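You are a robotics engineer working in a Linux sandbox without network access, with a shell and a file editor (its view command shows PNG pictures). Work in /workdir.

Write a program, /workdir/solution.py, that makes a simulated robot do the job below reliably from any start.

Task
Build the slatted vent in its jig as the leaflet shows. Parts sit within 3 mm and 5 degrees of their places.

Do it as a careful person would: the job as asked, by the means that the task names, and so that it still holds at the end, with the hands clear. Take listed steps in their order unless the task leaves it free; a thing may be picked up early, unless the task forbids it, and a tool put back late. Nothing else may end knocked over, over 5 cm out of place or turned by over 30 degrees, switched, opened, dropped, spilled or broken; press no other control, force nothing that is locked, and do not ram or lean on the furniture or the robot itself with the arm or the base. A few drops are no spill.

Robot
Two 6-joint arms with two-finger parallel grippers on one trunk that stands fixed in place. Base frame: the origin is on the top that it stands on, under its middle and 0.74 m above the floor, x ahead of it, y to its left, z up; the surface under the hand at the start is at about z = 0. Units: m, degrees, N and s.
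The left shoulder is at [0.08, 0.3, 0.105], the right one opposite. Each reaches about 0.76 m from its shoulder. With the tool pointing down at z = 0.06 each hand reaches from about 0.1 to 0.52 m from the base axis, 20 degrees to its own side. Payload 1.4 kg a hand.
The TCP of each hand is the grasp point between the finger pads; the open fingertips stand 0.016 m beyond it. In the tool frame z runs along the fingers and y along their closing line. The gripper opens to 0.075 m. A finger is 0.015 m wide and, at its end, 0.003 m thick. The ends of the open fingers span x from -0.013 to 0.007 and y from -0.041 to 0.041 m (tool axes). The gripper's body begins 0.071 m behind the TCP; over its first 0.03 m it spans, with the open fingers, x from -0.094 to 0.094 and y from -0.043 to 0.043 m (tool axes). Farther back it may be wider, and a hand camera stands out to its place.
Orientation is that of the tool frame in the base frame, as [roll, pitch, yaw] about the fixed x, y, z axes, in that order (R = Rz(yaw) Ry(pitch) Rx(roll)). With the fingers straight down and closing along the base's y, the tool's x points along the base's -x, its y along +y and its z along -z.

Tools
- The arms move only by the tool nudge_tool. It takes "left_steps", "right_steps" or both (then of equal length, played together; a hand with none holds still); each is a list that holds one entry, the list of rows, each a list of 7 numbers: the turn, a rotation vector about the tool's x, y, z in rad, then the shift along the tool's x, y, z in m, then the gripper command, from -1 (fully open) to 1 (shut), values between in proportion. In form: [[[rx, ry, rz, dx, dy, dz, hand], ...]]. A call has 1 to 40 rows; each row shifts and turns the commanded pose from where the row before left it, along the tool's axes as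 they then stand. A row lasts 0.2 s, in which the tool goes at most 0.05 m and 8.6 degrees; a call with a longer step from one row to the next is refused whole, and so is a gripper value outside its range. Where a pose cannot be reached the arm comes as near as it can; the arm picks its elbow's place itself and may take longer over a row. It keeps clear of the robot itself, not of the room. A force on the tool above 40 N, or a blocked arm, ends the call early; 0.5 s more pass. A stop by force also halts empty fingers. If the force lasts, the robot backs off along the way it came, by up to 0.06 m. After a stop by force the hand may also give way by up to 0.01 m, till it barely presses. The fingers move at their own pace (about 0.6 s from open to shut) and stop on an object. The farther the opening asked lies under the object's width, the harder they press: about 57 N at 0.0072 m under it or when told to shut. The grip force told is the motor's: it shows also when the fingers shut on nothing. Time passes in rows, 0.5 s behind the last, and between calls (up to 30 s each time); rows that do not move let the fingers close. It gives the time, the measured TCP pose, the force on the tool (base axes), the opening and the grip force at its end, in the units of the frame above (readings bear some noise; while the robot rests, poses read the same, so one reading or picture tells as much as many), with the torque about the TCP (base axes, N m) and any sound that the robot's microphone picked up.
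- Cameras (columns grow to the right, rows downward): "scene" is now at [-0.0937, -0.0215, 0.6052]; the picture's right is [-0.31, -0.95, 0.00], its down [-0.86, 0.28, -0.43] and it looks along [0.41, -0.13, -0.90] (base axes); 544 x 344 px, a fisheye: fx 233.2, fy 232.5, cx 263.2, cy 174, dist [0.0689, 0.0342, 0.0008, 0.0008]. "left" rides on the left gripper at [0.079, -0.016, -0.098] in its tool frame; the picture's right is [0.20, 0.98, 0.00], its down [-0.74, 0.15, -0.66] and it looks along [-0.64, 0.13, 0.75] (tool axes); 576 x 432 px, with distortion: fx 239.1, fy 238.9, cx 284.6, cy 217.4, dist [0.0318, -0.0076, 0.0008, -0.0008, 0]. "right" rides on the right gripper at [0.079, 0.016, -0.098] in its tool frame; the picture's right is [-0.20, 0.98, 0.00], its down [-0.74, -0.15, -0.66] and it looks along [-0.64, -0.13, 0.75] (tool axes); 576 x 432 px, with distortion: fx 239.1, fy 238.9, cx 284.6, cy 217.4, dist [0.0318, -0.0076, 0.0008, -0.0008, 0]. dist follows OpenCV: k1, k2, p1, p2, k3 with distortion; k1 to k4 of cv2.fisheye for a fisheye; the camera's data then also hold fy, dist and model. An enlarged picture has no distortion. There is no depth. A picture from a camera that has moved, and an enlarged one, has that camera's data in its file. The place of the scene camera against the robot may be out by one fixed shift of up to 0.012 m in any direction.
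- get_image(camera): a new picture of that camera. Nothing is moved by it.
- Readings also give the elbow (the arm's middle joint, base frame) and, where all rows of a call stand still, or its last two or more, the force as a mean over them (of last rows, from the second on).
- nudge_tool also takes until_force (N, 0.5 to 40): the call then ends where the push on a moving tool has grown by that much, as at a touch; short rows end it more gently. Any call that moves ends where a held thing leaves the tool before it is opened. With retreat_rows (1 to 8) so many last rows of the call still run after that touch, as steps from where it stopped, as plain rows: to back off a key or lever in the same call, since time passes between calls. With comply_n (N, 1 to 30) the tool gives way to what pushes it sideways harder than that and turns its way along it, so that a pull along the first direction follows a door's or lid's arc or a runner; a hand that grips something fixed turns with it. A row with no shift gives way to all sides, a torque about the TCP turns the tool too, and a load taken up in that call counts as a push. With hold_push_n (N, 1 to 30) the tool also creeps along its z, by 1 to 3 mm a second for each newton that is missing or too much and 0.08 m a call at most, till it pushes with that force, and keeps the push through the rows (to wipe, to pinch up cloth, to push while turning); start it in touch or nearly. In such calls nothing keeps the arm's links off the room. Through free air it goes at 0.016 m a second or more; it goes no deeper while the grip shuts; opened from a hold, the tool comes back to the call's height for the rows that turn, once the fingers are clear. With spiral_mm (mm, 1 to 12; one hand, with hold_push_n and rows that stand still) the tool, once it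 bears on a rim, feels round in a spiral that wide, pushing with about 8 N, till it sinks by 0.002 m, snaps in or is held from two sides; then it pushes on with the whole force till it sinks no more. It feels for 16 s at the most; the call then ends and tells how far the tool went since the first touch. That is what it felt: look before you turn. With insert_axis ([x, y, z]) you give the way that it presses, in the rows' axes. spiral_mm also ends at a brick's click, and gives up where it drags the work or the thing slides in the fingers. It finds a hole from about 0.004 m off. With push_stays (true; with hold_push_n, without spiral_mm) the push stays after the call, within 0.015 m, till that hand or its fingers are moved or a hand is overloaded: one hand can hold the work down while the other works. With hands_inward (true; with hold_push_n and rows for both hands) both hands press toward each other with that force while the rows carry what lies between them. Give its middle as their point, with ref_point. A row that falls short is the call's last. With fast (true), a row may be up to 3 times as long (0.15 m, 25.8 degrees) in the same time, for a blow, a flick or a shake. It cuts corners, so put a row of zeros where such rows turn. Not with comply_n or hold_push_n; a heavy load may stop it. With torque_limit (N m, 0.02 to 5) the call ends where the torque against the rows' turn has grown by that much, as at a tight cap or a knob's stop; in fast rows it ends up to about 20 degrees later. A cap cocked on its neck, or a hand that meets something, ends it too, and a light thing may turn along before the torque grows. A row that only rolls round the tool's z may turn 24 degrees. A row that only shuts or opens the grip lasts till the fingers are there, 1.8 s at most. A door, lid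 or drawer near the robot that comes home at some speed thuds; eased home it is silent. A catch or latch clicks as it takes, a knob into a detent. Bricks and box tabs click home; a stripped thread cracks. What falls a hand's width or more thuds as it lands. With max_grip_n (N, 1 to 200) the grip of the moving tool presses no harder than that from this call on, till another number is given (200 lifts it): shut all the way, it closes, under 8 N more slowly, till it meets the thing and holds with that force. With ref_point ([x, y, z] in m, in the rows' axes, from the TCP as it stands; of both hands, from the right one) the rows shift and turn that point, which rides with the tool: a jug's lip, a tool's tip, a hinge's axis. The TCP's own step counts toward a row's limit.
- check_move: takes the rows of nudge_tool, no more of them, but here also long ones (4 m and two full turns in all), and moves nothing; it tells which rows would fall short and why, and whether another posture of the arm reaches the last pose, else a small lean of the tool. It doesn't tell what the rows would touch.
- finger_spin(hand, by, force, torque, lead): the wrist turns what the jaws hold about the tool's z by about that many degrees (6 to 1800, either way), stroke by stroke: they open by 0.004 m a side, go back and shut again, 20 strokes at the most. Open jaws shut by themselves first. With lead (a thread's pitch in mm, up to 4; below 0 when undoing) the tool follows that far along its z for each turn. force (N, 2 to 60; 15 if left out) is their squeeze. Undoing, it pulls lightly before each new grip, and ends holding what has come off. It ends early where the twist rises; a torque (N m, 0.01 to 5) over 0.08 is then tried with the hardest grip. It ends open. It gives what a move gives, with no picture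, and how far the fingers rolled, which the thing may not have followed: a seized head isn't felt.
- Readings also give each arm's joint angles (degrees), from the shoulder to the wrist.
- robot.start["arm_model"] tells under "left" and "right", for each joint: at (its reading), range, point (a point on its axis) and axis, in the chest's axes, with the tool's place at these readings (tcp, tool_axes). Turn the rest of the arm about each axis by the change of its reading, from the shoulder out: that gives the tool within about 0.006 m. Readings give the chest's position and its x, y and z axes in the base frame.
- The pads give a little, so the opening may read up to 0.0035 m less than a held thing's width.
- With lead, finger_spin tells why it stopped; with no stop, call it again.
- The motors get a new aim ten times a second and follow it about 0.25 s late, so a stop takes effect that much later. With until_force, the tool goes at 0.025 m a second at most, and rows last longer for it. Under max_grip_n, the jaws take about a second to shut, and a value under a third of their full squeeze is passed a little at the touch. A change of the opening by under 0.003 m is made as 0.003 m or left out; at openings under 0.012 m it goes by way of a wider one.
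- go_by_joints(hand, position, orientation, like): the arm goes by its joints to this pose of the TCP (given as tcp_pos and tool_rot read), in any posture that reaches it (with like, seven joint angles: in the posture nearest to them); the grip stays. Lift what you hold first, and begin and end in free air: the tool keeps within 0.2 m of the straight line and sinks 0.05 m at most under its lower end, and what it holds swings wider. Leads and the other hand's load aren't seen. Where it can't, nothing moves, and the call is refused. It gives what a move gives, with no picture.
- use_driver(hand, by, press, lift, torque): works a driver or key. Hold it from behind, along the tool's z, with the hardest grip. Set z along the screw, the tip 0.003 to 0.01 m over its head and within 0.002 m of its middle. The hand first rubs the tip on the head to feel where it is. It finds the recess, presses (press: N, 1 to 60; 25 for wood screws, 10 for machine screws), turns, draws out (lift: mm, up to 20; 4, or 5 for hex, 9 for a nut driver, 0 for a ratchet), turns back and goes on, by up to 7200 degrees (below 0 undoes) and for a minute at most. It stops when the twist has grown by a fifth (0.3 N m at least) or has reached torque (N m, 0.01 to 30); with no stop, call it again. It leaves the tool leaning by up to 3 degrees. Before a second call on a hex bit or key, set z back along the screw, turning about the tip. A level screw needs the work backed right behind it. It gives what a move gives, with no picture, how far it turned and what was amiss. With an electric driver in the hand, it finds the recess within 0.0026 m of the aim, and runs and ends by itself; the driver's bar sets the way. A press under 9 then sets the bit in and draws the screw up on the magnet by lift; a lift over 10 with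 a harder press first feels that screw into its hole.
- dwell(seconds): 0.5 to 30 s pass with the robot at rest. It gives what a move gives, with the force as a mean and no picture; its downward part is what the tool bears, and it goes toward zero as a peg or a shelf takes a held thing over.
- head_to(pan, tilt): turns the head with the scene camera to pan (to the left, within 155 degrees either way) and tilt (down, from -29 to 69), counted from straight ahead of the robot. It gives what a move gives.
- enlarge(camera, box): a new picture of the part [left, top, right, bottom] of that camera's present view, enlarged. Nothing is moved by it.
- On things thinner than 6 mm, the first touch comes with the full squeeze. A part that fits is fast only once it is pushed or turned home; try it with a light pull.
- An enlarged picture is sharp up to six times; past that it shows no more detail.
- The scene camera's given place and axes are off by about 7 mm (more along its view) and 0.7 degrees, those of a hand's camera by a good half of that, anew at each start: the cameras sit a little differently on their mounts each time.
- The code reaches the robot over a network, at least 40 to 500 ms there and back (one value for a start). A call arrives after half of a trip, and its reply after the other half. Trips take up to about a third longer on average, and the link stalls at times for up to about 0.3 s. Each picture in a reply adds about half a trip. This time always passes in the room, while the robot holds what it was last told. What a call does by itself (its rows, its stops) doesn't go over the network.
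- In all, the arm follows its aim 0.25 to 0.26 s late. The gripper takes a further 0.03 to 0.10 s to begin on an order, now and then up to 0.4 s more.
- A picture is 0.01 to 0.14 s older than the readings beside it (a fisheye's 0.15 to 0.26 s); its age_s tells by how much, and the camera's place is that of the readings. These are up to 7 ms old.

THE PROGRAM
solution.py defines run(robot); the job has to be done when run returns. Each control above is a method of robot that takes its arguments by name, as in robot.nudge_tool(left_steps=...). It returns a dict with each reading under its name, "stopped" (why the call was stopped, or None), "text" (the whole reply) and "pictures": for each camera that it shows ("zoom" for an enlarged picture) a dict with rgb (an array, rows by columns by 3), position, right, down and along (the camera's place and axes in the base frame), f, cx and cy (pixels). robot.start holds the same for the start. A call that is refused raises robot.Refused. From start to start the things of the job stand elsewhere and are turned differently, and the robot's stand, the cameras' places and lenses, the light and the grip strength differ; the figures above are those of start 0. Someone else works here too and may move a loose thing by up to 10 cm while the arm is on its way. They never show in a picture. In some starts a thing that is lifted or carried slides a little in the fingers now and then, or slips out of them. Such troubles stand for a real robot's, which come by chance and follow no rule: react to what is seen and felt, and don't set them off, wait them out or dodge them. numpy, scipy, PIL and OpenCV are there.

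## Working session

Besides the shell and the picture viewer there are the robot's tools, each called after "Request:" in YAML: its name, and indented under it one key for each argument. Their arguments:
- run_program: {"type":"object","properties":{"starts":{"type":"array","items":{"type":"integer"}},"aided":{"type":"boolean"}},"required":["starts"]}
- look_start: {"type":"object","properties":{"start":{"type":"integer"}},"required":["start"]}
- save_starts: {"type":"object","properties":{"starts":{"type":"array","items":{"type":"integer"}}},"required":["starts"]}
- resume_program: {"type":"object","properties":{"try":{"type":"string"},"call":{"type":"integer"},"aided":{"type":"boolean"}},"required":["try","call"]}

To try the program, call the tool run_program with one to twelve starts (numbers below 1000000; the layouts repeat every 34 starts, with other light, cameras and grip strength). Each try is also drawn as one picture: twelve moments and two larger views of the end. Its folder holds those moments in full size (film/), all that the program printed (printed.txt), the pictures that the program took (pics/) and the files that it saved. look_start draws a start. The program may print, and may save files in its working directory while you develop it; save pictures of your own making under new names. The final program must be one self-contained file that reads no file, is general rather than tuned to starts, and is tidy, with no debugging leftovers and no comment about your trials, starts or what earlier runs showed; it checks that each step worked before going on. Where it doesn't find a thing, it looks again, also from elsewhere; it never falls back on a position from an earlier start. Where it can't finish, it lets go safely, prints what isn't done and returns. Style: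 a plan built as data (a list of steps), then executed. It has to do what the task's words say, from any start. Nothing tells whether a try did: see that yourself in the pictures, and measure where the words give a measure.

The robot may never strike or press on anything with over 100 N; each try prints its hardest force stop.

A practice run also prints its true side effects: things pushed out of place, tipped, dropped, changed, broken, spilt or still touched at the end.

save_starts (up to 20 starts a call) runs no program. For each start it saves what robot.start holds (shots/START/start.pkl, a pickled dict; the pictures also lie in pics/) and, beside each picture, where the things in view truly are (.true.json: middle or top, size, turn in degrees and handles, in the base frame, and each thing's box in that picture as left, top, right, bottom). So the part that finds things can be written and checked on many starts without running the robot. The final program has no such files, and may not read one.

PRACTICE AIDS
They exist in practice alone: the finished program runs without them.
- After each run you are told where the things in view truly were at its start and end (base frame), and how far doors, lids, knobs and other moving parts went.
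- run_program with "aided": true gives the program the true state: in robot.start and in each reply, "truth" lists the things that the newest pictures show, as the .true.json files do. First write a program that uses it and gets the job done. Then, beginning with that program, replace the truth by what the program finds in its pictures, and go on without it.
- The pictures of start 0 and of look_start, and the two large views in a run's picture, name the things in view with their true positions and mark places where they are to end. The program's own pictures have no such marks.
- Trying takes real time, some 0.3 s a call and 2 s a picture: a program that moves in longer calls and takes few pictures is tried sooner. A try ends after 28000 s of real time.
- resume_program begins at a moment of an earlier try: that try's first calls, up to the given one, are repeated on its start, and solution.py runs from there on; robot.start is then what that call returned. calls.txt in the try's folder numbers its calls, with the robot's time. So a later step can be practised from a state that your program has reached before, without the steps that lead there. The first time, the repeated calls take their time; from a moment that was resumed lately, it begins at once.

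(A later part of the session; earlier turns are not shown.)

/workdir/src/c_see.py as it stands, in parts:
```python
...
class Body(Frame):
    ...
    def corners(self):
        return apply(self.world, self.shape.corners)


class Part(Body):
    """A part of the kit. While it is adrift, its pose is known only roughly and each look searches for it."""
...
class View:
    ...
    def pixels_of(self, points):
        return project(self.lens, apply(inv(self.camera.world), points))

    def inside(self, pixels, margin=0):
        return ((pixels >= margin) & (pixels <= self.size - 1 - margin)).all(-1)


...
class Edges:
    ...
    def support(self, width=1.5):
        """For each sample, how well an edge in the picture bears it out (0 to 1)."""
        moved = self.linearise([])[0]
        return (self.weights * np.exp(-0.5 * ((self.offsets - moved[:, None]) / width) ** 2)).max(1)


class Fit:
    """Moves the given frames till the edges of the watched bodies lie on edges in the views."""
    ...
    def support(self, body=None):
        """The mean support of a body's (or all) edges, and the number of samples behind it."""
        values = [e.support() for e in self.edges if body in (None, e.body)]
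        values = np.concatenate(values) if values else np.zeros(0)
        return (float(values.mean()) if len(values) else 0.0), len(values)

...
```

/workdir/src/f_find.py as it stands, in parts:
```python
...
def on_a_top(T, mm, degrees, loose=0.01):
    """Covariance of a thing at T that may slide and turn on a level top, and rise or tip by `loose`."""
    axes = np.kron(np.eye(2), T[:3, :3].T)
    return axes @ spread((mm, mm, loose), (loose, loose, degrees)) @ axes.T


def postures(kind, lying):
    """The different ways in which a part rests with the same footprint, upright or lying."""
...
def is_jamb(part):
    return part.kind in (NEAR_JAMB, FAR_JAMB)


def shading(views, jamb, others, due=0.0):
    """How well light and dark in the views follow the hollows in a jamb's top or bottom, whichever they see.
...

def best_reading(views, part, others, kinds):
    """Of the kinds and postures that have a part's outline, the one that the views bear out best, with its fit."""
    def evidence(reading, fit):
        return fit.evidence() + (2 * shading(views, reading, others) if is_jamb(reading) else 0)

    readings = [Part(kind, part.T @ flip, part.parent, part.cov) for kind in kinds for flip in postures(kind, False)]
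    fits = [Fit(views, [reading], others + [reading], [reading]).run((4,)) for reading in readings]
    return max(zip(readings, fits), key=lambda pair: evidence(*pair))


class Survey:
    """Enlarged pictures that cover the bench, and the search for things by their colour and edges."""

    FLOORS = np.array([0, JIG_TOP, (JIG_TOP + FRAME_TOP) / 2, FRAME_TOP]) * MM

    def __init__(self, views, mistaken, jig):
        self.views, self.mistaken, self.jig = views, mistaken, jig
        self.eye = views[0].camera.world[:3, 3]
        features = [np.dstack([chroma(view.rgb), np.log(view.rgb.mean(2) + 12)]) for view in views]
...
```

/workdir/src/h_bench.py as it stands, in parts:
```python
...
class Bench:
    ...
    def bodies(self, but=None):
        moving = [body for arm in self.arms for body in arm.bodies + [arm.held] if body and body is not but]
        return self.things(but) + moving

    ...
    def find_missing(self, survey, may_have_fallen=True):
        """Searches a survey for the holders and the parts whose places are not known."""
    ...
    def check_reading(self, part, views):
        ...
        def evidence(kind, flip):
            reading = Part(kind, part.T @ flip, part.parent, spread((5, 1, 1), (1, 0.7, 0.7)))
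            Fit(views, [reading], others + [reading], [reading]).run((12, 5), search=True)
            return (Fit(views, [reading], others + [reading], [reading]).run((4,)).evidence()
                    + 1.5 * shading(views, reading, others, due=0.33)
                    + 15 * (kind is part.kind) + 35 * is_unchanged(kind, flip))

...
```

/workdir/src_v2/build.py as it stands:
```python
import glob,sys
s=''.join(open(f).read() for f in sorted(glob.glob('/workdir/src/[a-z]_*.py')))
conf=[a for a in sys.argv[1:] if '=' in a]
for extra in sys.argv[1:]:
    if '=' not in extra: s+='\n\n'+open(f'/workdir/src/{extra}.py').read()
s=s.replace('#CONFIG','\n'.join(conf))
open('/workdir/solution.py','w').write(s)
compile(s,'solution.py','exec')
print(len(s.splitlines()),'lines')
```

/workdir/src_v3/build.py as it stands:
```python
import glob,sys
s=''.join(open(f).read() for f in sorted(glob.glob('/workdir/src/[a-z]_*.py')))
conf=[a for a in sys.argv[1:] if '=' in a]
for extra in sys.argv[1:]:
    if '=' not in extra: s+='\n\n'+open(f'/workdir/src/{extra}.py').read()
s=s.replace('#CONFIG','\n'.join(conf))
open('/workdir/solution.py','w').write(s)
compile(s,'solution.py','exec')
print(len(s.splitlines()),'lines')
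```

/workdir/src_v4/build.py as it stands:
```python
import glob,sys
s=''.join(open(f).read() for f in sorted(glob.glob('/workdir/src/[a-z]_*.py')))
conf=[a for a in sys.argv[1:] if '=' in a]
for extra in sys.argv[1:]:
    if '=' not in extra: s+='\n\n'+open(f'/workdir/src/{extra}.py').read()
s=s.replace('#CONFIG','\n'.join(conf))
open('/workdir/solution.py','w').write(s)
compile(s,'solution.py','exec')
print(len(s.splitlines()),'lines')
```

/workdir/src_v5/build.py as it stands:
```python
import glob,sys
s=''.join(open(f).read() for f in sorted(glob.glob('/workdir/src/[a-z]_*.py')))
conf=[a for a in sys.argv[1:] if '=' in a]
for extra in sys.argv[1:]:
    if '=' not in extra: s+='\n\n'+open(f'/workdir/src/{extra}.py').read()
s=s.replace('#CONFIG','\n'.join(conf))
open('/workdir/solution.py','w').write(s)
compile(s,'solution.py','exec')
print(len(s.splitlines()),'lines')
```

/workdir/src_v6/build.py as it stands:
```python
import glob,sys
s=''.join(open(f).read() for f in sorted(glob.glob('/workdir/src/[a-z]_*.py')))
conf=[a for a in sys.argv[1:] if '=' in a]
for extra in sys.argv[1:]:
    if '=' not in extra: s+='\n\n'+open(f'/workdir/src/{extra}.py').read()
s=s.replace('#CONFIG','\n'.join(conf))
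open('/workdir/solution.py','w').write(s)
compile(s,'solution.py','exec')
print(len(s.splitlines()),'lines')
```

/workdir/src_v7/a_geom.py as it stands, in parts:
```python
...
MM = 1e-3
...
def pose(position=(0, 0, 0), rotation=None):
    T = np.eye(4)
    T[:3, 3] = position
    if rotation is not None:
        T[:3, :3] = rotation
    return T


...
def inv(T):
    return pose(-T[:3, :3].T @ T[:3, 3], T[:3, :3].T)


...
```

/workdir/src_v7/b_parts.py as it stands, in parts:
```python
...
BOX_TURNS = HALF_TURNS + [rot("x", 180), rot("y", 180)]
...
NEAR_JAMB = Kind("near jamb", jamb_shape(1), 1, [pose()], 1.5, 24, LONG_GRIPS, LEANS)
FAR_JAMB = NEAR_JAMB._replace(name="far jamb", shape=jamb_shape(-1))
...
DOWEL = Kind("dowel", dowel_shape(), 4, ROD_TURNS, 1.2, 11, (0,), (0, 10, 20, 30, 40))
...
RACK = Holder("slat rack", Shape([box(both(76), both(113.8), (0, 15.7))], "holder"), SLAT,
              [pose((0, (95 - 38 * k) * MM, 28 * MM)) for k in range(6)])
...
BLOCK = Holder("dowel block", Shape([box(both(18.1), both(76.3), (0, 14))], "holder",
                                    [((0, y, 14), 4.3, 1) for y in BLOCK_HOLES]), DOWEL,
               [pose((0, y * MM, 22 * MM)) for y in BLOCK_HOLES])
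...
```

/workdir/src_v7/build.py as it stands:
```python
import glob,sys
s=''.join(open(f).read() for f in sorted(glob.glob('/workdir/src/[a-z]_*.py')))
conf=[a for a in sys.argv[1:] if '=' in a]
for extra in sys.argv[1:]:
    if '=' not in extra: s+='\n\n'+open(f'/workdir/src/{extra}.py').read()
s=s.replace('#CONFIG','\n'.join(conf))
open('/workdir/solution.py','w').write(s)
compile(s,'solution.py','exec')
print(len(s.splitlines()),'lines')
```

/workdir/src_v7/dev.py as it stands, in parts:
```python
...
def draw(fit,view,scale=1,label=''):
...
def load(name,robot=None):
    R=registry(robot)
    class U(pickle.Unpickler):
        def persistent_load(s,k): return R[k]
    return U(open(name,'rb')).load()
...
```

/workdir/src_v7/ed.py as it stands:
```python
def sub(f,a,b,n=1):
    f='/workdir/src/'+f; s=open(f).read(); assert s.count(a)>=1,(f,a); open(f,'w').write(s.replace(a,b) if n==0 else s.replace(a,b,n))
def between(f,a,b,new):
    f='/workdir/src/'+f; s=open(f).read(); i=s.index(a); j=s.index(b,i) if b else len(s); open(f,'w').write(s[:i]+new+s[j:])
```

```bash
cat /tmp/bash_jobs.1000/60124af91c84/stdout | tail -40; cd /workdir; cat src/debug.py
```

```text
025_start20 025_start21 025_start22 025_start23 025_start24 025_start25 025_start26 025_start27 025_start28 025_start29 025_start30 025_start31 028_start54 028_start55 028_start56 028_start57 028_start58 028_start59 028_start60 028_start61 028_start62 028_start63 028_start64 028_start65 029_start34 029_start36 029_start38 029_start41 029_start43 029_start45 029_start47 029_start50 029_start52 029_start55 029_start58 029_start64 025_start20 32s jig 0.0 18 []
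025_start21 35s jig 0.0 18 []
025_start22 34s jig 0.0 18 []
025_start23 34s jig 0.0 18 []
025_start24 34s jig 0.0 18 []
025_start25 35s jig 0.0 18 []
025_start26 33s jig 0.0 18 []
025_start27 31s jig 0.0 18 []
025_start28 34s jig 0.0 18 []
025_start29 32s jig 0.0 18 []
025_start30 35s jig 0.0 18 []
025_start31 35s jig 0.0 18 []
028_start54 34s jig 0.0 18 []
028_start55 37s jig 0.0 18 []
028_start56 37s jig 0.0 18 []
028_start57 34s jig 0.0 18 []
028_start58 33s jig 0.0 18 []
028_start59 36s jig 0.0 18 []
028_start60 32s jig 0.0 18 []
028_start61 33s jig 0.0 18 [('near jamb', [235.0, 107.0, 23.0])]
028_start62 31s jig 0.0 18 [('far jamb', [293.0, 200.0, 23.0]), ('near jamb', [386.0, 145.0, 23.0]), ('end board', [535.0, 33.0, 23.0])]
028_start63 38s jig 0.0 18 []
028_start64 35s jig 0.0 18 []
028_start65 36s jig 0.0 18 []
029_start34 36s jig 0.0 18 []
029_start36 29s jig 0.0 18 []
029_start38 33s jig 0.0 18 []
029_start41 29s jig 0.0 18 []
029_start43 35s jig 0.0 18 []
029_start45 35s jig 0.0 18 []
029_start47 34s jig 0.0 18 []
029_start50 35s jig 0.0 18 []
029_start52 36s jig 0.0 18 []
029_start55 36s jig 0.0 18 []
029_start58 35s jig 0.0 18 []
029_start64 37s jig 0.0 18 []
# ---- development only: logging, overlays, checkpoints
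import json,pickle,time,os,traceback,io
np.set_printoptions(precision=2,suppress=True,linewidth=220)
RESUME=None; STOP=None; PICS=True; VERB=False; DROPS={}
#CONFIG
class Proxy:
    def __init__(s,r): s.r=r; s.start=r.start; s.Refused=r.Refused; s.n=0; s.pics=0; s.truth=[]; s.clock=0; s.last=None
    def __getattr__(s,k):
        def f(**kw):
            s.n+=1; s.pics+=k in('get_image','enlarge'); rep=getattr(s.r,k)(**kw); s.clock=rep.get('clock',s.clock); s.last=rep
            if rep.get('truth') and rep.get('pictures'): s.truth=rep['truth']
            if rep.get('stopped'): log('STOPPED',rep['stopped'])
            snd=[l for l in rep.get('text','').splitlines() if 'sound' in l.lower() or 'heard' in l.lower()]
            if snd: log('SOUND',snd)
            return rep
        return f
_T0=time.time(); _P=None; _L=None; _depth=0
def log(*a):
    global _L
    if _L is None: _L=open('log.txt','w')
    print('%4d %5.0f'%(_P.n if _P else 0,_P.clock if _P else 0),' '*_depth+' '.join(str(x) for x in a),file=_L,flush=True)
def s6(d): return '[%5.1f %5.1f %5.1f|%5.2f %5.2f %5.2f]'%(*(d[:3]*1e3),*(d[3:]/DEG))
def registry():
    g=globals(); R={k:v for k,v in g.items() if isinstance(v,(type,Shape,Kind,Holder))}
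    for k in KIT: R['shape '+k.name]=k.shape
    for h in (RACK,BLOCK): R['shape '+h.name]=h.shape
    for nm,L in (('SH',SHELVES),('ST',STAND),('LK',LINK_SHAPES),('FL',FINGERS['left']),('FR',FINGERS['right'])):
        for i,v in enumerate(L): R[nm+str(i)]=v
    R['robot']=_P; R['Refused']=_P.Refused; return R
def save(b,name):
    ids={id(v):k for k,v in registry().items()}
    class P(pickle.Pickler):
        def persistent_id(s,o): return ids.get(id(o))
    P(open(name,'wb')).dump(b)
def load(name):
    R=registry()
    class U(pickle.Unpickler):
        def persistent_load(s,k): return R[k]
    return U(open(name,'rb')).load()
def draw(fit,view,label=''):
    im=np.clip(view.rgb,0,255).astype(np.uint8)[:,:,::-1].copy()
    for e in fit.edges:
        if e.view is not view: continue
        px=project(view.lens,apply(inv(view.camera.world)@e.body.world,e.points)); s=e.support()
        for p,q in zip(px,s): cv2.circle(im,tuple(int(v) for v in np.rint(p*16)),10,(0,255,0) if q>0.3 else (0,0,255),-1,cv2.LINE_AA,4)
    cv2.putText(im,label,(5,15),0,0.5,(0,255,255),1)
    return im
def wrap(cls,name,before=None,after=None,indent=0):
    if not hasattr(cls,name): return
    f=getattr(cls,name)
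    def g(self,*a,**k):
        global _depth
        c=before(self,*a,**k) if before else None
        _depth+=indent
        try: r=f(self,*a,**k)
        except Setback as e:
            if not getattr(e,'told',0): log('SETBACK',e); e.told=1
            raise
        finally: _depth-=indent
        if after: after(self,c,r,*a,**k)
        return r
    setattr(cls,name,g)
_B=None; _STEP=None; _GOAL=None
def to_true(bench):
    y0=min((.05,0,-.05,-.1),key=lambda y:abs(y-bench.jig.T[1,3])); return pose((.312,y0,0))@inv(bench.jig.T)
def truth_of(bench,part):
    c=(to_true(bench)@part.world)[:3,3]
    ts=[t for t in _P.truth if part.name in t['name'] and 'centre' in t]
    if not ts: return ''
    t=min(ts,key=lambda t:np.linalg.norm(t['centre']-c)); return 'est-true %s y%s t%s'%(((c-t['centre'])*1e3).round(1),t.get('yaw'),t.get('tilt'))
def after_look(bench,c,fit,arm,*a,**k):
    m='look %s inn %s sup %.2f/%d'%(arm.hand[0],s6(step_between(c,arm.tool.T)),*fit.support())
    if arm.held:
        m+=' held %.2f/%d %s'%(*fit.support(arm.held),s6(step_between(_HOLD,arm.held.T)) if _HOLD is not None else '')
        if _GOAL is not None and _GOAL.kind is arm.held.kind and all(h in bench.seated for h,_ in _GOAL.anchors):
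            h=bench.seat(_GOAL); tw=min(arm.held.kind.twins,key=lambda t:apart(h@t,arm.held.world)[1]); W=arm.held.world@inv(tw)
            if apart(h,W)[0]<0.12: m+=' seat '+s6(np.r_[W[:3,3]-h[:3,3],turn_of(W@inv(h))])
        m+=' '+truth_of(bench,arm.held)
    elif _PART is not None and _PART in fit.watched:
        m+=' part %.2f/%d %s %s'%(*fit.support(_PART),s6(step_between(_HOLD,inv(arm.tool.T)@_PART.world)) if _PART in bench.loose or _PART.is_adrift else '',truth_of(bench,_PART))
    low=[(p.name,)+tuple(np.round(fit.support(p),2)) for p in bench.loose if fit.support(p)[1]>=40 and fit.support(p)[0]<0.38 and p.parent is None]
    log(m); json.dump(_P.truth,open('lk/%04d.json'%_P.n,'w'),default=list)
    if low: log('LOW',[(a,float(b),int(c)) for a,b,c in low])
    if PICS:
        os.makedirs('ov',exist_ok=True)
        for i,v in enumerate(fit.views): cv2.imwrite('ov/%04d_%d.jpg'%(_P.n,i),draw(fit,v,str(_P.n)),[1,88])
_HOLD=None; _PART=None
def tell(s):
    h=s.hold.tool
    return '%s cost %.1f z %s tip %s tilt %s open %.0f short %.0f'%(s.arm.hand,s.cost,h[:3,2].round(2),((h@pose(FINGERTIP))[:3,3]*1e3).round(),s.tilt,s.opening*1e3,s.short*1e3)
def before_pick(b,part,s):
    global _HOLD,_PART
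    _HOLD=inv(s.hold.tool); _PART=part
    log('PICK',part.name,'at',(part.world[:3,3]*1e3).round(),'up',part.world[2,:3].round(2),tell(s))
def before_push(b,part,s,shift):
    global _HOLD,_PART
    _HOLD=inv(s.hold.tool); _PART=part
    log('PUSH',part.name,'at',(part.world[:3,3]*1e3).round(),'by',(shift*1e3).round(),tell(s))
def before_hand(b,place,giver,s):
    global _HOLD,_PART
    _HOLD=inv(s.twin@s.hold.tool); _PART=giver.held
    log('HAND_OVER',(place[:3,3]*1e3).round(),tell(s))
def before_seat(b,st,s):
    global _GOAL,_HOLD
    _GOAL=st; _HOLD=inv(s.hold.tool); log('INSERT' if st.name in STEPS else 'SET_DOWN',(b.bench.seat(st)[:3,3]*1e3).round(),tell(s))
def before_do(b,st):
    global _STEP
    save(b,'state_%d.pkl'%_P.n)
    if st is not _STEP: log('==== STEP',st.name,'real %.0fs'%(time.time()-_T0))
    _STEP=st
_travel=Builder.travel
def travel(b,arm,*goals):
    goal=goals[0] if goals else None
    if arm.held and _STEP and _STEP.name in DROPS and goal is not None:
        f=DROPS.pop(_STEP.name)
        if f is None: f=np.random.default_rng([int(abs(v)*1e4) for v in _P.start['left_tcp_pos']]+[_P.n]).random()
        path=np.array([arm.joints]+(b.planner.route(arm,goal) or [arm.joints+1e-3])); d=np.r_[0,np.cumsum(np.abs(np.diff(path,axis=0)).max(1)+1e-9)]
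        mid=np.array([np.interp(f*d[-1],d,c) for c in path.T]); arm.go([q for q,e in zip(path[1:],d[1:]) if e<f*d[-1]]+[mid])
        log('INJECT drop',round(f,2),(arm.held.world[:3,3]*1e3).round()); arm.set_opening(arm.opening+0.014); arm.set_opening(0)
        raise Setback('injected drop')
    _travel(b,arm,*goals)
Builder.travel=travel
def force(arm): return 'F%s'%np.round(_P.last[arm.hand+'_force'])
def after_follow(c,part):
    d=step_between(c,part.T)
    if np.abs(d[:3]).max()>2e-3 or np.abs(d[3:]).max()>1.5*DEG: log('SLID',s6(d))
_ff=Bench._follow_load
def _fl(part,views,bodies):
    c=part.T.copy(); _ff(part,views,bodies); after_follow(c,part)
Bench._follow_load=staticmethod(_fl)
def after_view(a,c,v):
    if RESUME: return
    st=_P.start; m=inv(a._pose_in(st))@camera_pose(st['pictures'][a.hand])
    T=camera_pose(v.lens)@inv(m); R=tool_pose(a.hand,a.joints); d=np.r_[T[:3,3]-R[:3,3],step_between(R,T)[3:]]
    if np.abs(d[3:]).max()>0.17*DEG: log('DRIFT',s6(d))
wrap(Arm,'view',None,after_view)
def before_look(b,arm,*a,**k):
    os.makedirs('lk',exist_ok=True); save((b,arm,a,_P.pics,_STEP and _STEP.name),'lk/%04d.pkl'%(_P.n+1)); return arm.tool.T.copy()
wrap(Bench,'look',before_look,after_look)
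for nm in ('enter','push_home','back_out'): wrap(Seating,nm,(lambda nm:lambda b,*a,**k:log(nm.upper()))(nm))
wrap(Builder,'pick',before_pick,indent=1)
wrap(Builder,'push',before_push,indent=1)
wrap(Builder,'hand_over',before_hand,indent=1)
wrap(Builder,'seat',before_seat,indent=1)
wrap(Builder,'advance',before_do)
for nm in ('recover','search','withdraw'): wrap(Builder,nm,(lambda nm:lambda b,*a,**k:log(nm.upper()))(nm),indent=1)
wrap(Planner,'way_for',lambda *a:time.time(),lambda p,c,r,st:time.time()-c>3 and log('planned in %.0fs'%(time.time()-c)))
wrap(Bench,'find_in_seat',lambda b,st,l:st.name in b.seated,lambda b,c,r,st,l:not c and st.name in b.seated and log('FOUND_IN_SEAT',st.name,b.seated[st.name].stand_out))
wrap(Part,'reread',lambda p,k,f:log('REREAD',p.name,'as',k.name,np.diag(f)[:3].round()))
wrap(Bench,'_fit_in_guides',None,lambda b,c,r,p,st,v:log('presence %.1f'%r))
wrap(Arm,'go',None,lambda s,c,r,path,**k:log('go',s.hand[0],'n',len(path),'miss',(s.joints-path[-1])/DEG))
wrap(Arm,'settle',lambda s,j,*a:(j-s.joints)*s.FINE/DEG,lambda s,c,r,j,f,*a:a or log('settle',c,'left',(j-s.joints)*s.FINE/DEG))
wrap(Arm,'follow',None,lambda s,c,r,path,**k:log('follow miss',(s.joints-path[-1])/DEG,force(s)))
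wrap(Arm,'lower',lambda s,q,**k:s.joints.copy(),lambda s,c,r,q,**k:log('lower %.1f mm, short %.1f'%((q-c[1])*s.lever(s.joints)*1e3,(q-s.joints[1])*s.lever(s.joints)*1e3),'others',(s.joints-c)/DEG,force(s)))
wrap(Arm,'send',None,lambda s,c,r,cmds:VERB and log('    send',len(cmds),'cmd-read',(s.command+s.sag-s.joints)/DEG,'read',s.joints/DEG))
wrap(Arm,'wiggle',None,lambda s,c,r,j,z:log('wiggle',z,force(s)))
wrap(Arm,'set_opening',None,lambda s,c,r,o:log('opening %.1f -> %.1f'%(o*1e3,s.opening*1e3),force(s)))
wrap(Arm,'calibrate_camera',lambda s:s.camera.T.copy(),lambda s,c,r:log('mount',c[:3,3]*1e3,s6(step_between(c,s.camera.T))))
def after_survey(b,c,r,*a,**k):
    miss={k.name:b.missing(k) for k in KIT if b.missing(k)}
    log('SURVEY missing',miss,'jig',b.jig.T[:2,3]*1e3,[(p.name,((to_true(b)@p.world)[:3,3]*1e3).round().tolist(),p.world[2,:3].round(2).tolist(),truth_of(b,p)) for p in b.loose if p.is_adrift])
    save((b,_SURVEY.views),'survey_%d.pkl'%_P.n)
_si=Survey.__init__
def _sn(s,*a):
    global _SURVEY
    _SURVEY=s; _si(s,*a)
Survey.__init__=_sn
wrap(Bench,'find_missing',None,after_survey)
wrap(Bench,'check_seated',None,lambda b,c,r,arm,st:(p:=b.seated[st.name]) and log('SEATED',st.name,'out %.1f'%(p.stand_out*1e3),truth_of(b,p),s6(np.r_[(inv(b.jig.T)@p.T)[:3,3]-st.home[:3,3],min((turn_of(inv(b.jig.T)@p.T@t@inv(st.home)) for t in p.kind.twins),key=np.linalg.norm)])))
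_att=Builder.attempt
def _attempt(action,*a):
    def f():
        try: action(*a)
        except Setback: raise
        except Exception as e: log('EXCEPTION',traceback.format_exc()); print('EXCEPTION',repr(e)); raise
    return _att(f)
Builder.attempt=staticmethod(_attempt)
_run=run
def run(robot):
    global _P,Builder,PLAN,RESUME
    _P=Proxy(robot)
    if 'random' in DROPS:
        g=np.random.default_rng([int(abs(v)*1e4) for v in robot.start['left_tcp_pos']]); kinds=DROPS.pop('random')
        for k in g.permutation(len(kinds))[:DROPS.pop('n',2)]: DROPS[g.choice([s.name for s in PLAN if s.kind.name==kinds[k]])]=None
        log('DROPS',DROPS)
    if STOP: PLAN=PLAN[:[s.name for s in PLAN].index(STOP)+1]
    if isinstance(RESUME,dict): RESUME=RESUME[min(RESUME,key=lambda c:abs(c-robot.start['clock']))]
    if RESUME:
        _P.start={**robot.start,'pictures':{h:{'rgb':np.zeros((432,576,3))} for h in HANDS}}
        b=load(RESUME); _P.n=int(RESUME.split('_')[-1][:-4]); b.prepare=lambda:b.__dict__.pop('prepare'); cls=Builder; Builder=lambda r:b
        globals()['BuilderClass']=cls
    try: _run(_P)
    except Exception as e:
        log(traceback.format_exc()); print('FAILED',_STEP and _STEP.name,repr(e))
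    log('END real %.0fs'%(time.time()-_T0))
```

```bash
cd /workdir; cat > /tmp/s10.py <<'EOF'
exec(open('/workdir/src/dev.py').read())
for run in sys.argv[1:]:
    d=f'/workdir/runs/{run}'
    B,views=load(sorted(glob.glob(d+'/survey_*.pkl'),key=lambda f:int(f.split('_')[-1][:-4]))[0])
    y0=min((.05,0,-.05,-.1),key=lambda y:abs(y-B.jig.T[1,3])); TT=pose((.312,y0,0))@inv(B.jig.T)
    def show(L):
        for p in L:
            if p.shape.colour=='pine' and p.kind is not DOWEL:
                w=TT@p.world; print('   ',p.name,(w[:3,3]*1e3).round(),'yaw %.0f'%np.degrees(np.arctan2(w[1,0],w[0,0])),'up',w[2,2].round(1))
    print(run,'old'); show(B.loose)
    B.loose=[]; B.fixtures=[f for f in B.fixtures if f.name not in(RACK.name,BLOCK.name)]
    B.zoom=None; S=Survey(views,[],B.jig); B.find_missing(S,False)
    print('new'); show(B.loose)
    seen={}
    for f in sorted(glob.glob(d+'/lk/*.json'))[:4]:
        for t in json.load(open(f)):
            if ('jamb' in t['name'] or 'end board' in t['name']) and 'centre' in t: seen.setdefault(t['name'],t)
    for t in seen.values(): print('  true',t['name'],np.array(t['centre'])*1e3,t.get('yaw'),t.get('tilt'))
    for p in B.loose:
        if is_jamb(p):
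            others=B.bodies(but=p)
            for kind in (NEAR_JAMB,FAR_JAMB):
                for flip in BOX_TURNS:
                    r=Part(kind,p.T@flip,p.parent,p.cov); f=Fit(views,[r],others+[r],[r]).run((4,))
                    print('     ',p.name,'->',kind.name,np.diag(flip)[:3],'ev %.1f'%f.evidence(),'sh %.1f'%shading(views,r,others),'sup %.2f/%d'%f.support())
EOF
(python3 /tmp/s10.py 028_start61 >/tmp/a0 2>&1 & python3 /tmp/s10.py 028_start62 > /tmp/a1 2>&1; wait); cat /tmp/a0 /tmp/a1
```

```text
028_start61 old
    far jamb [322. 168.  23.] yaw 3 up 1.0
    end board [439.  27.  23.] yaw 93 up 1.0
    end board [497.  85.  23.] yaw 96 up 1.0
    near jamb [240. 108.  23.] yaw 2 up 1.0
new
    far jamb [322. 168.  23.] yaw 3 up 1.0
    end board [439.  27.  23.] yaw 93 up 1.0
    end board [497.  85.  23.] yaw 96 up 1.0
    near jamb [241. 109.  23.] yaw -178 up 1.0
  true near jamb [230. 107.  23.] 2.0 0
  true end board [438.  27.  23.] 3.0 0
  true far jamb [322. 167.  23.] 3.0 0
      far jamb -> near jamb [1. 1. 1.] ev 176.0 sh 68.2 sup 0.71/426
      far jamb -> near jamb [-1. -1.  1.] ev 179.1 sh 158.3 sup 0.59/618
      far jamb -> near jamb [ 1. -1. -1.] ev 147.7 sh 63.8 sup 0.55/584
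      far jamb -> near jamb [-1.  1. -1.] ev 127.5 sh 1.4 sup 0.70/317
      far jamb -> far jamb [1. 1. 1.] ev 187.4 sh 223.8 sup 0.60/626
      far jamb -> far jamb [-1. -1.  1.] ev 158.8 sh 79.1 sup 0.61/507
      far jamb -> far jamb [ 1. -1. -1.] ev 127.5 sh 0.8 sup 0.70/317
      far jamb -> far jamb [-1.  1. -1.] ev 172.9 sh 64.3 sup 0.61/566
      near jamb -> near jamb [1. 1. 1.] ev 80.0 sh 32.1 sup 0.45/523
      near jamb -> near jamb [-1. -1.  1.] ev 80.6 sh -2.9 sup 0.58/289
      near jamb -> near jamb [ 1. -1. -1.] ev 68.8 sh -1.4 sup 0.62/217
      near jamb -> near jamb [-1.  1. -1.] ev 104.2 sh 5.4 sup 0.52/484
      near jamb -> far jamb [1. 1. 1.] ev 76.0 sh 3.1 sup 0.53/327
      near jamb -> far jamb [-1. -1.  1.] ev 84.8 sh 24.0 sup 0.46/523
      near jamb -> far jamb [ 1. -1. -1.] ev 98.0 sh 8.3 sup 0.51/478
      near jamb -> far jamb [-1.  1. -1.] ev 68.8 sh 2.4 sup 0.62/217
028_start62 old
    end board [458.  83.  23.] yaw 132 up 1.0
new
    far jamb [292. 217.  23.] yaw 1 up 1.0
    near jamb [386. 163.  23.] yaw -0 up 1.0
    end board [458.  83.  23.] yaw 132 up 1.0
    end board [536.  53.  23.] yaw 89 up 1.0
  true near jamb [385. 162.  23.] 0.0 0
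  true end board [457.  82.  23.] 42.0 0
  true far jamb [292. 216.  23.] 1.0 0
      far jamb -> near jamb [1. 1. 1.] ev 223.2 sh 94.3 sup 0.67/604
      far jamb -> near jamb [-1. -1.  1.] ev 264.6 sh 233.6 sup 0.54/1083
      far jamb -> near jamb [ 1. -1. -1.] ev 221.8 sh 89.0 sup 0.52/1022
      far jamb -> near jamb [-1.  1. -1.] ev 172.2 sh -1.5 sup 0.67/464
      far jamb -> far jamb [1. 1. 1.] ev 298.8 sh 342.0 sup 0.58/1083
      far jamb -> far jamb [-1. -1.  1.] ev 204.3 sh 94.5 sup 0.61/662
      far jamb -> far jamb [ 1. -1. -1.] ev 172.1 sh -1.5 sup 0.67/464
      far jamb -> far jamb [-1.  1. -1.] ev 264.2 sh 89.6 sup 0.56/1005
      near jamb -> near jamb [1. 1. 1.] ev 156.4 sh 150.5 sup 0.81/309
      near jamb -> near jamb [-1. -1.  1.] ev 109.3 sh 43.8 sup 0.51/519
      near jamb -> near jamb [ 1. -1. -1.] ev 87.9 sh 0.0 sup 0.48/493
      near jamb -> near jamb [-1.  1. -1.] ev 118.1 sh 45.2 sup 0.79/240
      near jamb -> far jamb [1. 1. 1.] ev 117.1 sh 46.7 sup 0.51/545
      near jamb -> far jamb [-1. -1.  1.] ev 131.6 sh 109.2 sup 0.67/351
      near jamb -> far jamb [ 1. -1. -1.] ev 118.1 sh 45.1 sup 0.79/240
      near jamb -> far jamb [-1.  1. -1.] ev 118.7 sh -0.0 sup 0.54/497
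```

```bash
cd /workdir; cat > /tmp/s11.py <<'EOF'
exec(open('/workdir/src/dev.py').read())
d='/workdir/runs/028_start61'
B,views=load(sorted(glob.glob(d+'/survey_*.pkl'),key=lambda f:int(f.split('_')[-1][:-4]))[0])
p=[p for p in B.loose if p.kind is NEAR_JAMB][0]
others=B.bodies(but=p)
for dx in (0,-3,-6,-8,-10,-12):
  for kind,flip in ((NEAR_JAMB,BOX_TURNS[0]),(NEAR_JAMB,BOX_TURNS[1]),(FAR_JAMB,BOX_TURNS[0]),(FAR_JAMB,BOX_TURNS[1])):
    r=Part(kind,p.T@pose((dx*MM,0,0))@flip,p.parent,on_a_top(p.T,4,3)); t=time.time()
    Fit(views,[r],others+[r],[r]).run((14,5),search=True)
    f=Fit(views,[r],others+[r],[r]).run((4,))
    print(dx,kind.name,np.diag(flip)[:3],'-> dx %.1f'%((inv(p.T)@r.T)[0,3]*1e3),'ev %.1f'%f.evidence(),'sh %.1f'%shading(views,r,others),'sup %.2f/%d'%f.support(),'%.1fs'%(time.time()-t))
f=Fit(views,[p],others+[p],[]).run((4,))
ims=[]
for v in views:
    px=v.pixels_of(p.corners())
    if v.inside(px).any():
        im=draw(f,v); lo=np.maximum(px.min(0)-30,0).astype(int); hi=(px.max(0)+30).astype(int); ims.append(im[lo[1]:hi[1],lo[0]:hi[0]])
H=max(i.shape[0] for i in ims)
cv2.imwrite('pics/m.png',cv2.resize(np.hstack([np.pad(i,((0,H-i.shape[0]),(0,5),(0,0))) for i in ims]),None,fx=1.8,fy=1.8))
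EOF
python3 /tmp/s11.py; sed -n '/^class Fit/,$p' src/c_see.py
```

```text
0 near jamb [1. 1. 1.] -> dx -9.3 ev 139.9 sh 167.2 sup 0.83/266 0.3s
0 near jamb [-1. -1.  1.] -> dx 2.3 ev 77.5 sh 32.8 sup 0.45/524 0.3s
0 far jamb [1. 1. 1.] -> dx -9.7 ev 119.3 sh 44.8 sup 0.54/497 0.3s
0 far jamb [-1. -1.  1.] -> dx 2.3 ev 73.8 sh 0.6 sup 0.53/328 0.2s
-3 near jamb [1. 1. 1.] -> dx -9.3 ev 139.1 sh 167.1 sup 0.82/265 0.2s
-3 near jamb [-1. -1.  1.] -> dx 2.2 ev 78.3 sh 32.6 sup 0.45/524 0.3s
-3 far jamb [1. 1. 1.] -> dx -10.1 ev 111.5 sh 44.4 sup 0.53/492 0.2s
-3 far jamb [-1. -1.  1.] -> dx -9.0 ev 135.9 sh 103.9 sup 0.75/300 0.3s
-6 near jamb [1. 1. 1.] -> dx -9.3 ev 139.1 sh 167.1 sup 0.82/265 0.1s
-6 near jamb [-1. -1.  1.] -> dx -8.9 ev 112.2 sh 44.9 sup 0.53/496 0.2s
-6 far jamb [1. 1. 1.] -> dx -10.0 ev 111.6 sh 44.5 sup 0.53/492 0.2s
-6 far jamb [-1. -1.  1.] -> dx -9.0 ev 136.5 sh 103.8 sup 0.75/301 0.1s
-8 near jamb [1. 1. 1.] -> dx -9.3 ev 139.1 sh 166.9 sup 0.82/265 0.2s
-8 near jamb [-1. -1.  1.] -> dx -8.9 ev 112.4 sh 44.7 sup 0.53/496 0.2s
-8 far jamb [1. 1. 1.] -> dx -10.0 ev 111.2 sh 44.5 sup 0.53/492 0.2s
-8 far jamb [-1. -1.  1.] -> dx -9.0 ev 136.6 sh 103.8 sup 0.75/301 0.1s
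-10 near jamb [1. 1. 1.] -> dx -9.3 ev 139.1 sh 166.9 sup 0.82/265 0.1s
-10 near jamb [-1. -1.  1.] -> dx -8.8 ev 112.2 sh 44.6 sup 0.53/496 0.2s
-10 far jamb [1. 1. 1.] -> dx -10.0 ev 111.5 sh 44.5 sup 0.53/492 0.2s
-10 far jamb [-1. -1.  1.] -> dx -9.0 ev 135.9 sh 103.9 sup 0.75/300 0.2s
-12 near jamb [1. 1. 1.] -> dx -9.3 ev 139.1 sh 166.9 sup 0.82/265 0.2s
-12 near jamb [-1. -1.  1.] -> dx -8.9 ev 112.7 sh 44.9 sup 0.53/495 0.2s
-12 far jamb [1. 1. 1.] -> dx -10.4 ev 107.7 sh 42.9 sup 0.52/487 0.2s
-12 far jamb [-1. -1.  1.] -> dx -9.0 ev 136.1 sh 103.8 sup 0.75/300 0.1s
class Fit:
    """Moves the given frames till the edges of the watched bodies lie on edges in the views."""

    PIXEL_NOISE = 1.5
    CLUTTER = 0.08

    def __init__(self, views, watched, bodies, frames):
        self.views, self.watched, self.bodies, self.frames = views, watched, bodies, frames
        self.prior = [frame.T.copy() for frame in frames]
        self.prior_cov = np.zeros((6 * len(frames),) * 2)
        for k, frame in enumerate(frames):
            self.prior_cov[6 * k:6 * k + 6, 6 * k:6 * k + 6] = frame.cov
        self.cov = self.prior_cov
        self.edges = []

    def run(self, reaches=(12, 5), search=False):
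        for stage, reach in enumerate(reaches):
            found = [Edges(view, body, self.bodies, reach) for view in self.views for body in self.watched]
            self.edges = [e for e in found if e.count]
            if not self.edges or not self.frames:
                break
            widths = np.geomspace(max(reach / 2.5, 1.2), 1.0, 7)
            if search and stage == 0:
                self._search(reach)
                widths = np.geomspace(3.0, 1.2, 4)
            for width in widths:
                self._improve(width)
        return self

    def _stack(self):
        moved, jacobian = zip(*[e.linearise(self.frames) for e in self.edges])
        return (np.concatenate(moved), np.vstack(jacobian),
                np.vstack([e.offsets for e in self.edges]), np.vstack([e.weights for e in self.edges]))

    def _move(self, step):
        for k, frame in enumerate(self.frames):
            frame.T = frame.T @ step_pose(step[6 * k:6 * k + 6])

    def _improve(self, width):
        moved, jacobian, offsets, weights = self._stack()
        gaps = offsets - moved[:, None]
        odds = weights * np.exp(-0.5 * (gaps / width) ** 2)
        share = odds / (odds.sum(1, keepdims=True) + self.CLUTTER) / max(width, self.PIXEL_NOISE) ** 2
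        prior = np.linalg.inv(self.prior_cov)
        back = np.concatenate([step_between(f.T, T) for f, T in zip(self.frames, self.prior)])
        self.cov = np.linalg.inv(prior + jacobian.T @ (jacobian * share.sum(1)[:, None]))
        self._move(self.cov @ (prior @ back + jacobian.T @ (share * gaps).sum(1)))

    def _search(self, reach, tries=600):
        """A wide random search, so that the fit does not settle on a neighbouring edge."""
        _, jacobian, offsets, weights = self._stack()
        some = np.linspace(0, len(offsets) - 1, min(len(offsets), 500)).astype(int)
        root = np.linalg.cholesky(self.prior_cov)
        effect, offsets, weights = jacobian[some] @ root, offsets[some], weights[some]
        grid = np.arange(-reach - 6, reach + 7)
        random = np.random.default_rng(0)
        steps = random.normal(size=(4 * tries, len(root)))
        steps[0] = 0
        scales, axes = np.linalg.eigh(effect.T @ effect / len(some))
        for width in np.geomspace(max(reach / 5, 2.5), 1.5, 6):
            table = (weights[:, :, None] * np.exp(-0.5 * ((offsets[:, :, None] - grid) / width) ** 2)).max(1)
            cells = np.clip(np.rint(steps @ effect.T).astype(int) - grid[0], 0, len(grid) - 1)
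            score = table[np.arange(len(some)), cells].sum(1) - 0.5 * (steps ** 2).sum(1)
            best = steps[np.argsort(-score)[:tries // 20]]
            scatter = np.minimum(0.5, 0.5 * width / np.sqrt(np.maximum(scales, 1e-9)))
            steps = np.repeat(best, 20, axis=0) + random.normal(size=(tries, len(root))) * scatter @ axes.T
            steps[::20] = best
        self._move(root @ best[0])

    def support(self, body=None):
        """The mean support of a body's (or all) edges, and the number of samples behind it."""
        values = [e.support() for e in self.edges if body in (None, e.body)]
        values = np.concatenate(values) if values else np.zeros(0)
        return (float(values.mean()) if len(values) else 0.0), len(values)

    def evidence(self):
        """The support that the edges have beyond what stray edges would give them."""
        support, count = self.support()
        return (support - 0.3) * count

    def cov_of(self, frame):
        k = 6 * self.frames.index(frame)
        return self.cov[k:k + 6, k:k + 6]

    def keep(self):
        """Stores the narrowed covariances in the frames."""
        for frame in self.frames:
            frame.cov = self.cov_of(frame).copy()
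        return self

    def undo(self):
        for frame, T in zip(self.frames, self.prior):
            frame.T = T.copy()
```

View /workdir/pics/m.png

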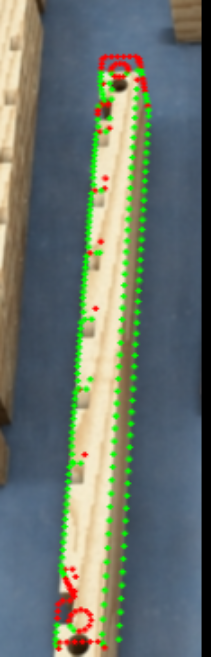

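```bash
cd /workdir; grep -n "best_reading" src/*.py; cat > /tmp/e1.py <<'EOF'
exec(open('/workdir/src/ed.py').read())
between('f_find.py','def best_reading(','class Survey:','''def fit_reading(views, reading, others):
    """Fits one reading of a part. A jamb's outline hardly fixes it lengthwise, so each reading seeks its own place."""
    if is_jamb(reading):
        Fit(views, [reading], others + [reading], [reading]).run((12, 5), search=True)
    return Fit(views, [reading], others + [reading], [reading]).run((4,))


def best_reading(views, part, others, kinds):
    """Of the kinds and postures that have a part's outline, the one that the views bear out best, with its fit."""
    def evidence(reading, fit):
        return fit.evidence() + (2 * shading(views, reading, others) if is_jamb(reading) else 0)

    readings = [Part(kind, part.T @ flip, part.parent, part.cov) for kind in kinds for flip in postures(kind, False)]
    return max(((reading, fit_reading(views, reading, others)) for reading in readings),
               key=lambda pair: evidence(*pair))


''')
sub('h_bench.py','''            Fit(views, [reading], others + [reading], [reading]).run((12, 5), search=True)
            return (Fit(views, [reading], others + [reading], [reading]).run((4,)).evidence()
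                    + 1.5 * shading(views, reading, others, due=0.33)
''','''            return (fit_reading(views, reading, others).evidence() + 1.5 * shading(views, reading, others, due=0.33)
''')
EOF
python3 /tmp/e1.py; awk 'length>120' src/[a-z]_*.py;  time (python3 /tmp/j8.py 0 >/tmp/a0 2>&1 & python3 /tmp/j8.py 1 >/tmp/a1 2>&1; wait); cat /tmp/a0 /tmp/a1 | sort > /tmp/fall_after2.txt; diff /tmp/fall_after.txt /tmp/fall_after2.txt
```

```text
src/f_find.py:73:def best_reading(views, part, others, kinds):
src/f_find.py:234:        part, fit = best_reading(self.views, guess, known, kinds)
4c4
< 028_start55 58 near jamb missing 0 ['1mm/0deg', '3mm/77deg BAD']
---
> 028_start55 58 near jamb missing 0 ['1mm/0deg', '1mm/1deg']
7c7
< 028_start57 109 far jamb missing 0 ['48mm/87deg BAD']
---
> 028_start57 109 far jamb missing 1 []
13c13
< 028_start60 90 far jamb missing 0 ['1mm/1deg']
---
> 028_start60 90 far jamb missing 0 ['2mm/1deg']
38c38
< 029_start52 60 near jamb missing 0 ['1mm/0deg', '1mm/0deg']
---
> 029_start52 60 near jamb missing 0 ['1mm/0deg', '0mm/0deg']
41c41
< 029_start55 58 near jamb missing 0 ['1mm/0deg', '2mm/0deg']
---
> 029_start55 58 near jamb missing 0 ['1mm/0deg', '4mm/3deg']
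44c44
< 029_start64 56 near jamb missing 0 ['1mm/0deg', '0mm/0deg']
---
> 029_start64 56 near jamb missing 0 ['1mm/0deg', '1mm/0deg']
real	5m56.484s
user	11m24.510s
sys	0m0.897s
```

```bash
cd /workdir; sed -n '/^def fit_reading/,/^class Survey/p' src/f_find.py; sed -n '/def check_reading/,/@staticmethod/p' src/h_bench.py; cp -r src src_v8; time (python3 /tmp/s9.py 025_start2{0,1,2,3,4,5} 028_start61 029_start50 >/tmp/a0 2>&1 & python3 /tmp/s9.py 025_start2{6,7,8,9} 025_start3{0,1} 028_start5{5,7} >/tmp/a1 2>&1; wait); cat /tmp/a0 /tmp/a1
```

```text
def fit_reading(views, reading, others):
    """Fits one reading of a part. A jamb's outline hardly fixes it lengthwise, so each reading seeks its own place."""
    if is_jamb(reading):
        Fit(views, [reading], others + [reading], [reading]).run((12, 5), search=True)
    return Fit(views, [reading], others + [reading], [reading]).run((4,))


def best_reading(views, part, others, kinds):
    """Of the kinds and postures that have a part's outline, the one that the views bear out best, with its fit."""
    def evidence(reading, fit):
        return fit.evidence() + (2 * shading(views, reading, others) if is_jamb(reading) else 0)

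    readings = [Part(kind, part.T @ flip, part.parent, part.cov) for kind in kinds for flip in postures(kind, False)]
    return max(((reading, fit_reading(views, reading, others)) for reading in readings),
               key=lambda pair: evidence(*pair))


class Survey:
    def check_reading(self, part, views):
        """Makes sure that a jamb is the one it was taken for, and that way round; else takes it for what it is."""
        def is_unchanged(kind, flip):
            return kind is part.kind and flip is BOX_TURNS[0]

        def evidence(kind, flip):
            reading = Part(kind, part.T @ flip, part.parent, spread((5, 1, 1), (1, 0.7, 0.7)))
            return (fit_reading(views, reading, others).evidence() + 1.5 * shading(views, reading, others, due=0.33)
                    + 15 * (kind is part.kind) + 35 * is_unchanged(kind, flip))

        if not is_jamb(part):
            return
        others = self.bodies(but=part)
        kinds = [kind for kind in look_alikes(part.kind) if self.seated.get(kind.name, part) is part]
        kind, flip = max(itertools.product(kinds, BOX_TURNS), key=lambda reading: evidence(*reading))
        if not is_unchanged(kind, flip):
            self.loose = [other for other in self.loose if other is part or other.kind is not kind]
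            if self.seated.pop(part.name, None):
                self.loose.append(part)
            part.reread(kind, flip)
            raise Setback(f"the {part.name} had been misread")

    @staticmethod
025_start20 44s jig 0.0 18 []
025_start21 50s jig 0.0 18 []
025_start22 47s jig 0.0 18 []
025_start23 42s jig 0.0 18 []
025_start24 45s jig 0.0 18 []
025_start25 49s jig 0.0 18 []
028_start61 43s jig 0.0 18 [('near jamb', [225.0, 107.0, 23.0])]
029_start50 43s jig 0.0 18 []
025_start26 43s jig 0.0 18 []
025_start27 41s jig 0.0 18 []
025_start28 46s jig 0.0 18 []
025_start29 51s jig 0.0 18 []
025_start30 52s jig 0.0 18 []
025_start31 50s jig 0.0 18 []
028_start55 54s jig 0.0 18 []
028_start57 41s jig 0.0 18 []
real	6m18.480s
user	11m56.597s
sys	0m1.079s
```

```bash
cd /workdir; ls runs/029_start38/state_364.pkl runs/029_start50/state_58.pkl; sed -n '362,366p' runs/029_start38/calls.txt | cut -c1-120; sed -n '56,60p' runs/029_start50/calls.txt | cut -c1-120; python3 src/build.py debug "STOP='slat 1'" "RESUME={708:'/workdir/runs/029_start38/state_364.pkl',160:'/workdir/runs/029_start50/state_58.pkl'}"; python3 -c "import ast;ast.parse(open('solution.py').read())"; grep -n "^STOP\|^RESUME" solution.py
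```

```text
runs/029_start38/state_364.pkl
runs/029_start50/state_58.pkl
362 707.8 s nudge_tool
363 708.0 s get_image
364 708.4 s enlarge
365 717.4 s nudge_tool
366 717.6 s get_image
56 163.7 s enlarge
57 164.3 s enlarge
58 165.0 s enlarge
59 183.3 s nudge_tool
60 183.8 s get_image
2701 lines
2509:RESUME=None; STOP=None; PICS=True; VERB=False; DROPS={}
2510:STOP='slat 1'
2511:RESUME={708:'/workdir/runs/029_start38/state_364.pkl',160:'/workdir/runs/029_start50/state_58.pkl'}
```

Request:
resume_program:
  try: "029_start50"
  call: 58
  aided: true

```text
start 50: the program ran to its end; ended at 970 s after 374 calls; force stops 0; side effects: none; picture: runs/030_start50/film.png
truly, at the start (base frame, m): near jamb middle [0.326, 0.278, 0.023], turned 19.0 degrees; end board middle [0.465, 0.135, 0.023], turned 4.0 degrees; long facing middle [0.479, 0.38, 0.006], turned 178.0 degrees; short facing middle [0.41, -0.378, 0.006], turned -172.0 degrees; far jamb middle [0.355, 0.533, 0.023], turned -173.0 degrees; end board middle [0.512, 0.121, 0.023], turned 1.0 degrees; long facing middle [0.351, 0.445, 0.006], turned 2.0 degrees; short facing middle [0.511, -0.272, 0.006], turned -14.0 degrees; cedar slat middle [0.288, -0.167, 0.028], turned -90.0 degrees; cedar slat middle [0.288, -0.205, 0.028], turned -90.0 degrees; cedar slat middle [0.288, -0.243, 0.028], turned -90.0 degrees; cedar slat middle [0.288, -0.281, 0.028], turned -90.0 degrees; cedar slat middle [0.288, -0.319, 0.028], turned -90.0 degrees; cedar slat middle [0.288, -0.357, 0.028], turned -90.0 degrees; dowel middle [0.465, -0.061, 0.022], turned -90.0 degrees; dowel middle [0.465, -0.099, 0.022], turned -90.0 degrees
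truly, at the end (base frame, m): near jamb middle [0.243, 0.05, 0.035], turned -90.0 degrees; end board middle [0.311, 0.172, 0.035], turned 90.0 degrees; long facing middle [0.479, 0.38, 0.006], turned 178.0 degrees; short facing middle [0.41, -0.378, 0.006], turned -172.0 degrees; far jamb middle [0.381, 0.05, 0.035], turned -90.0 degrees; end board middle [0.312, -0.072, 0.035], turned 90.0 degrees; long facing middle [0.351, 0.445, 0.006], turned 2.0 degrees; short facing middle [0.511, -0.272, 0.006], turned -14.0 degrees; cedar slat middle [0.311, 0.135, 0.038], turned -90.0 degrees; cedar slat middle [0.288, -0.205, 0.028], turned -90.0 degrees; cedar slat middle [0.288, -0.243, 0.028], turned -90.0 degrees; cedar slat middle [0.288, -0.281, 0.028], turned -90.0 degrees; cedar slat middle [0.288, -0.319, 0.028], turned -90.0 degrees; cedar slat middle [0.288, -0.357, 0.028], turned -90.0 degrees; dowel middle [0.465, 0.015, 0.022], turned -90.0 degrees; dowel middle [0.465, -0.023, 0.022], turned -90.0 degrees
Setback: the far jamb had been misread.
Setback: the near jamb had been misread.
The vent is built.
```

Request:
resume_program:
  try: "029_start38"
  call: 364
  aided: true

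```text
start 38: the program ran to its end; ended at 1224 s after 269 calls; force stops 0; side effects: none; picture: runs/031_start38/film.png
truly, at the start (base frame, m): near jamb middle [0.379, 0.114, 0.023], turned -1.0 degrees; end board middle [0.523, -0.263, 0.023], turned -5.0 degrees; long facing middle [0.36, 0.228, 0.006], turned -2.0 degrees; short facing middle [0.41, -0.405, 0.006], turned 2.0 degrees; far jamb middle [0.234, 0.168, 0.023], turned 176.0 degrees; end board middle [0.472, 0.019, 0.023], turned 54.0 degrees; long facing middle [0.395, 0.325, 0.006], turned -13.0 degrees; short facing middle [0.533, -0.467, 0.006], turned 168.0 degrees; cedar slat middle [0.288, -0.317, 0.028], turned -90.0 degrees; cedar slat middle [0.288, -0.355, 0.028], turned -90.0 degrees; cedar slat middle [0.288, -0.393, 0.028], turned -90.0 degrees; cedar slat middle [0.288, -0.431, 0.028], turned -90.0 degrees; cedar slat middle [0.288, -0.469, 0.028], turned -90.0 degrees; cedar slat middle [0.288, -0.507, 0.028], turned -90.0 degrees; dowel middle [0.465, -0.135, 0.022], turned -90.0 degrees; dowel middle [0.465, -0.173, 0.022], turned -90.0 degrees
truly, at the end (base frame, m): near jamb middle [0.243, -0.1, 0.035], turned -90.0 degrees; end board middle [0.311, -0.222, 0.035], turned 90.0 degrees; long facing middle [0.36, 0.228, 0.006], turned -2.0 degrees; short facing middle [0.41, -0.405, 0.006], turned 2.0 degrees; far jamb middle [0.381, -0.1, 0.035], turned -90.0 degrees; end board middle [0.311, 0.022, 0.035], turned 90.0 degrees; long facing middle [0.395, 0.325, 0.006], turned -13.0 degrees; short facing middle [0.533, -0.467, 0.006], turned 168.0 degrees; cedar slat middle [0.311, -0.015, 0.038], turned -90.0 degrees; cedar slat middle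 [0.288, -0.355, 0.028], turned -90.0 degrees; cedar slat middle [0.288, -0.393, 0.028], turned -90.0 degrees; cedar slat middle [0.288, -0.431, 0.028], turned -90.0 degrees; cedar slat middle [0.288, -0.469, 0.028], turned -90.0 degrees; cedar slat middle [0.288, -0.507, 0.028], turned -90.0 degrees; dowel middle [0.465, -0.135, 0.022], turned -90.0 degrees; dowel middle [0.465, -0.173, 0.022], turned -90.0 degrees
Setback: the far jamb had been misread.
Setback: the right arm has no clear way.
The vent is built.
```

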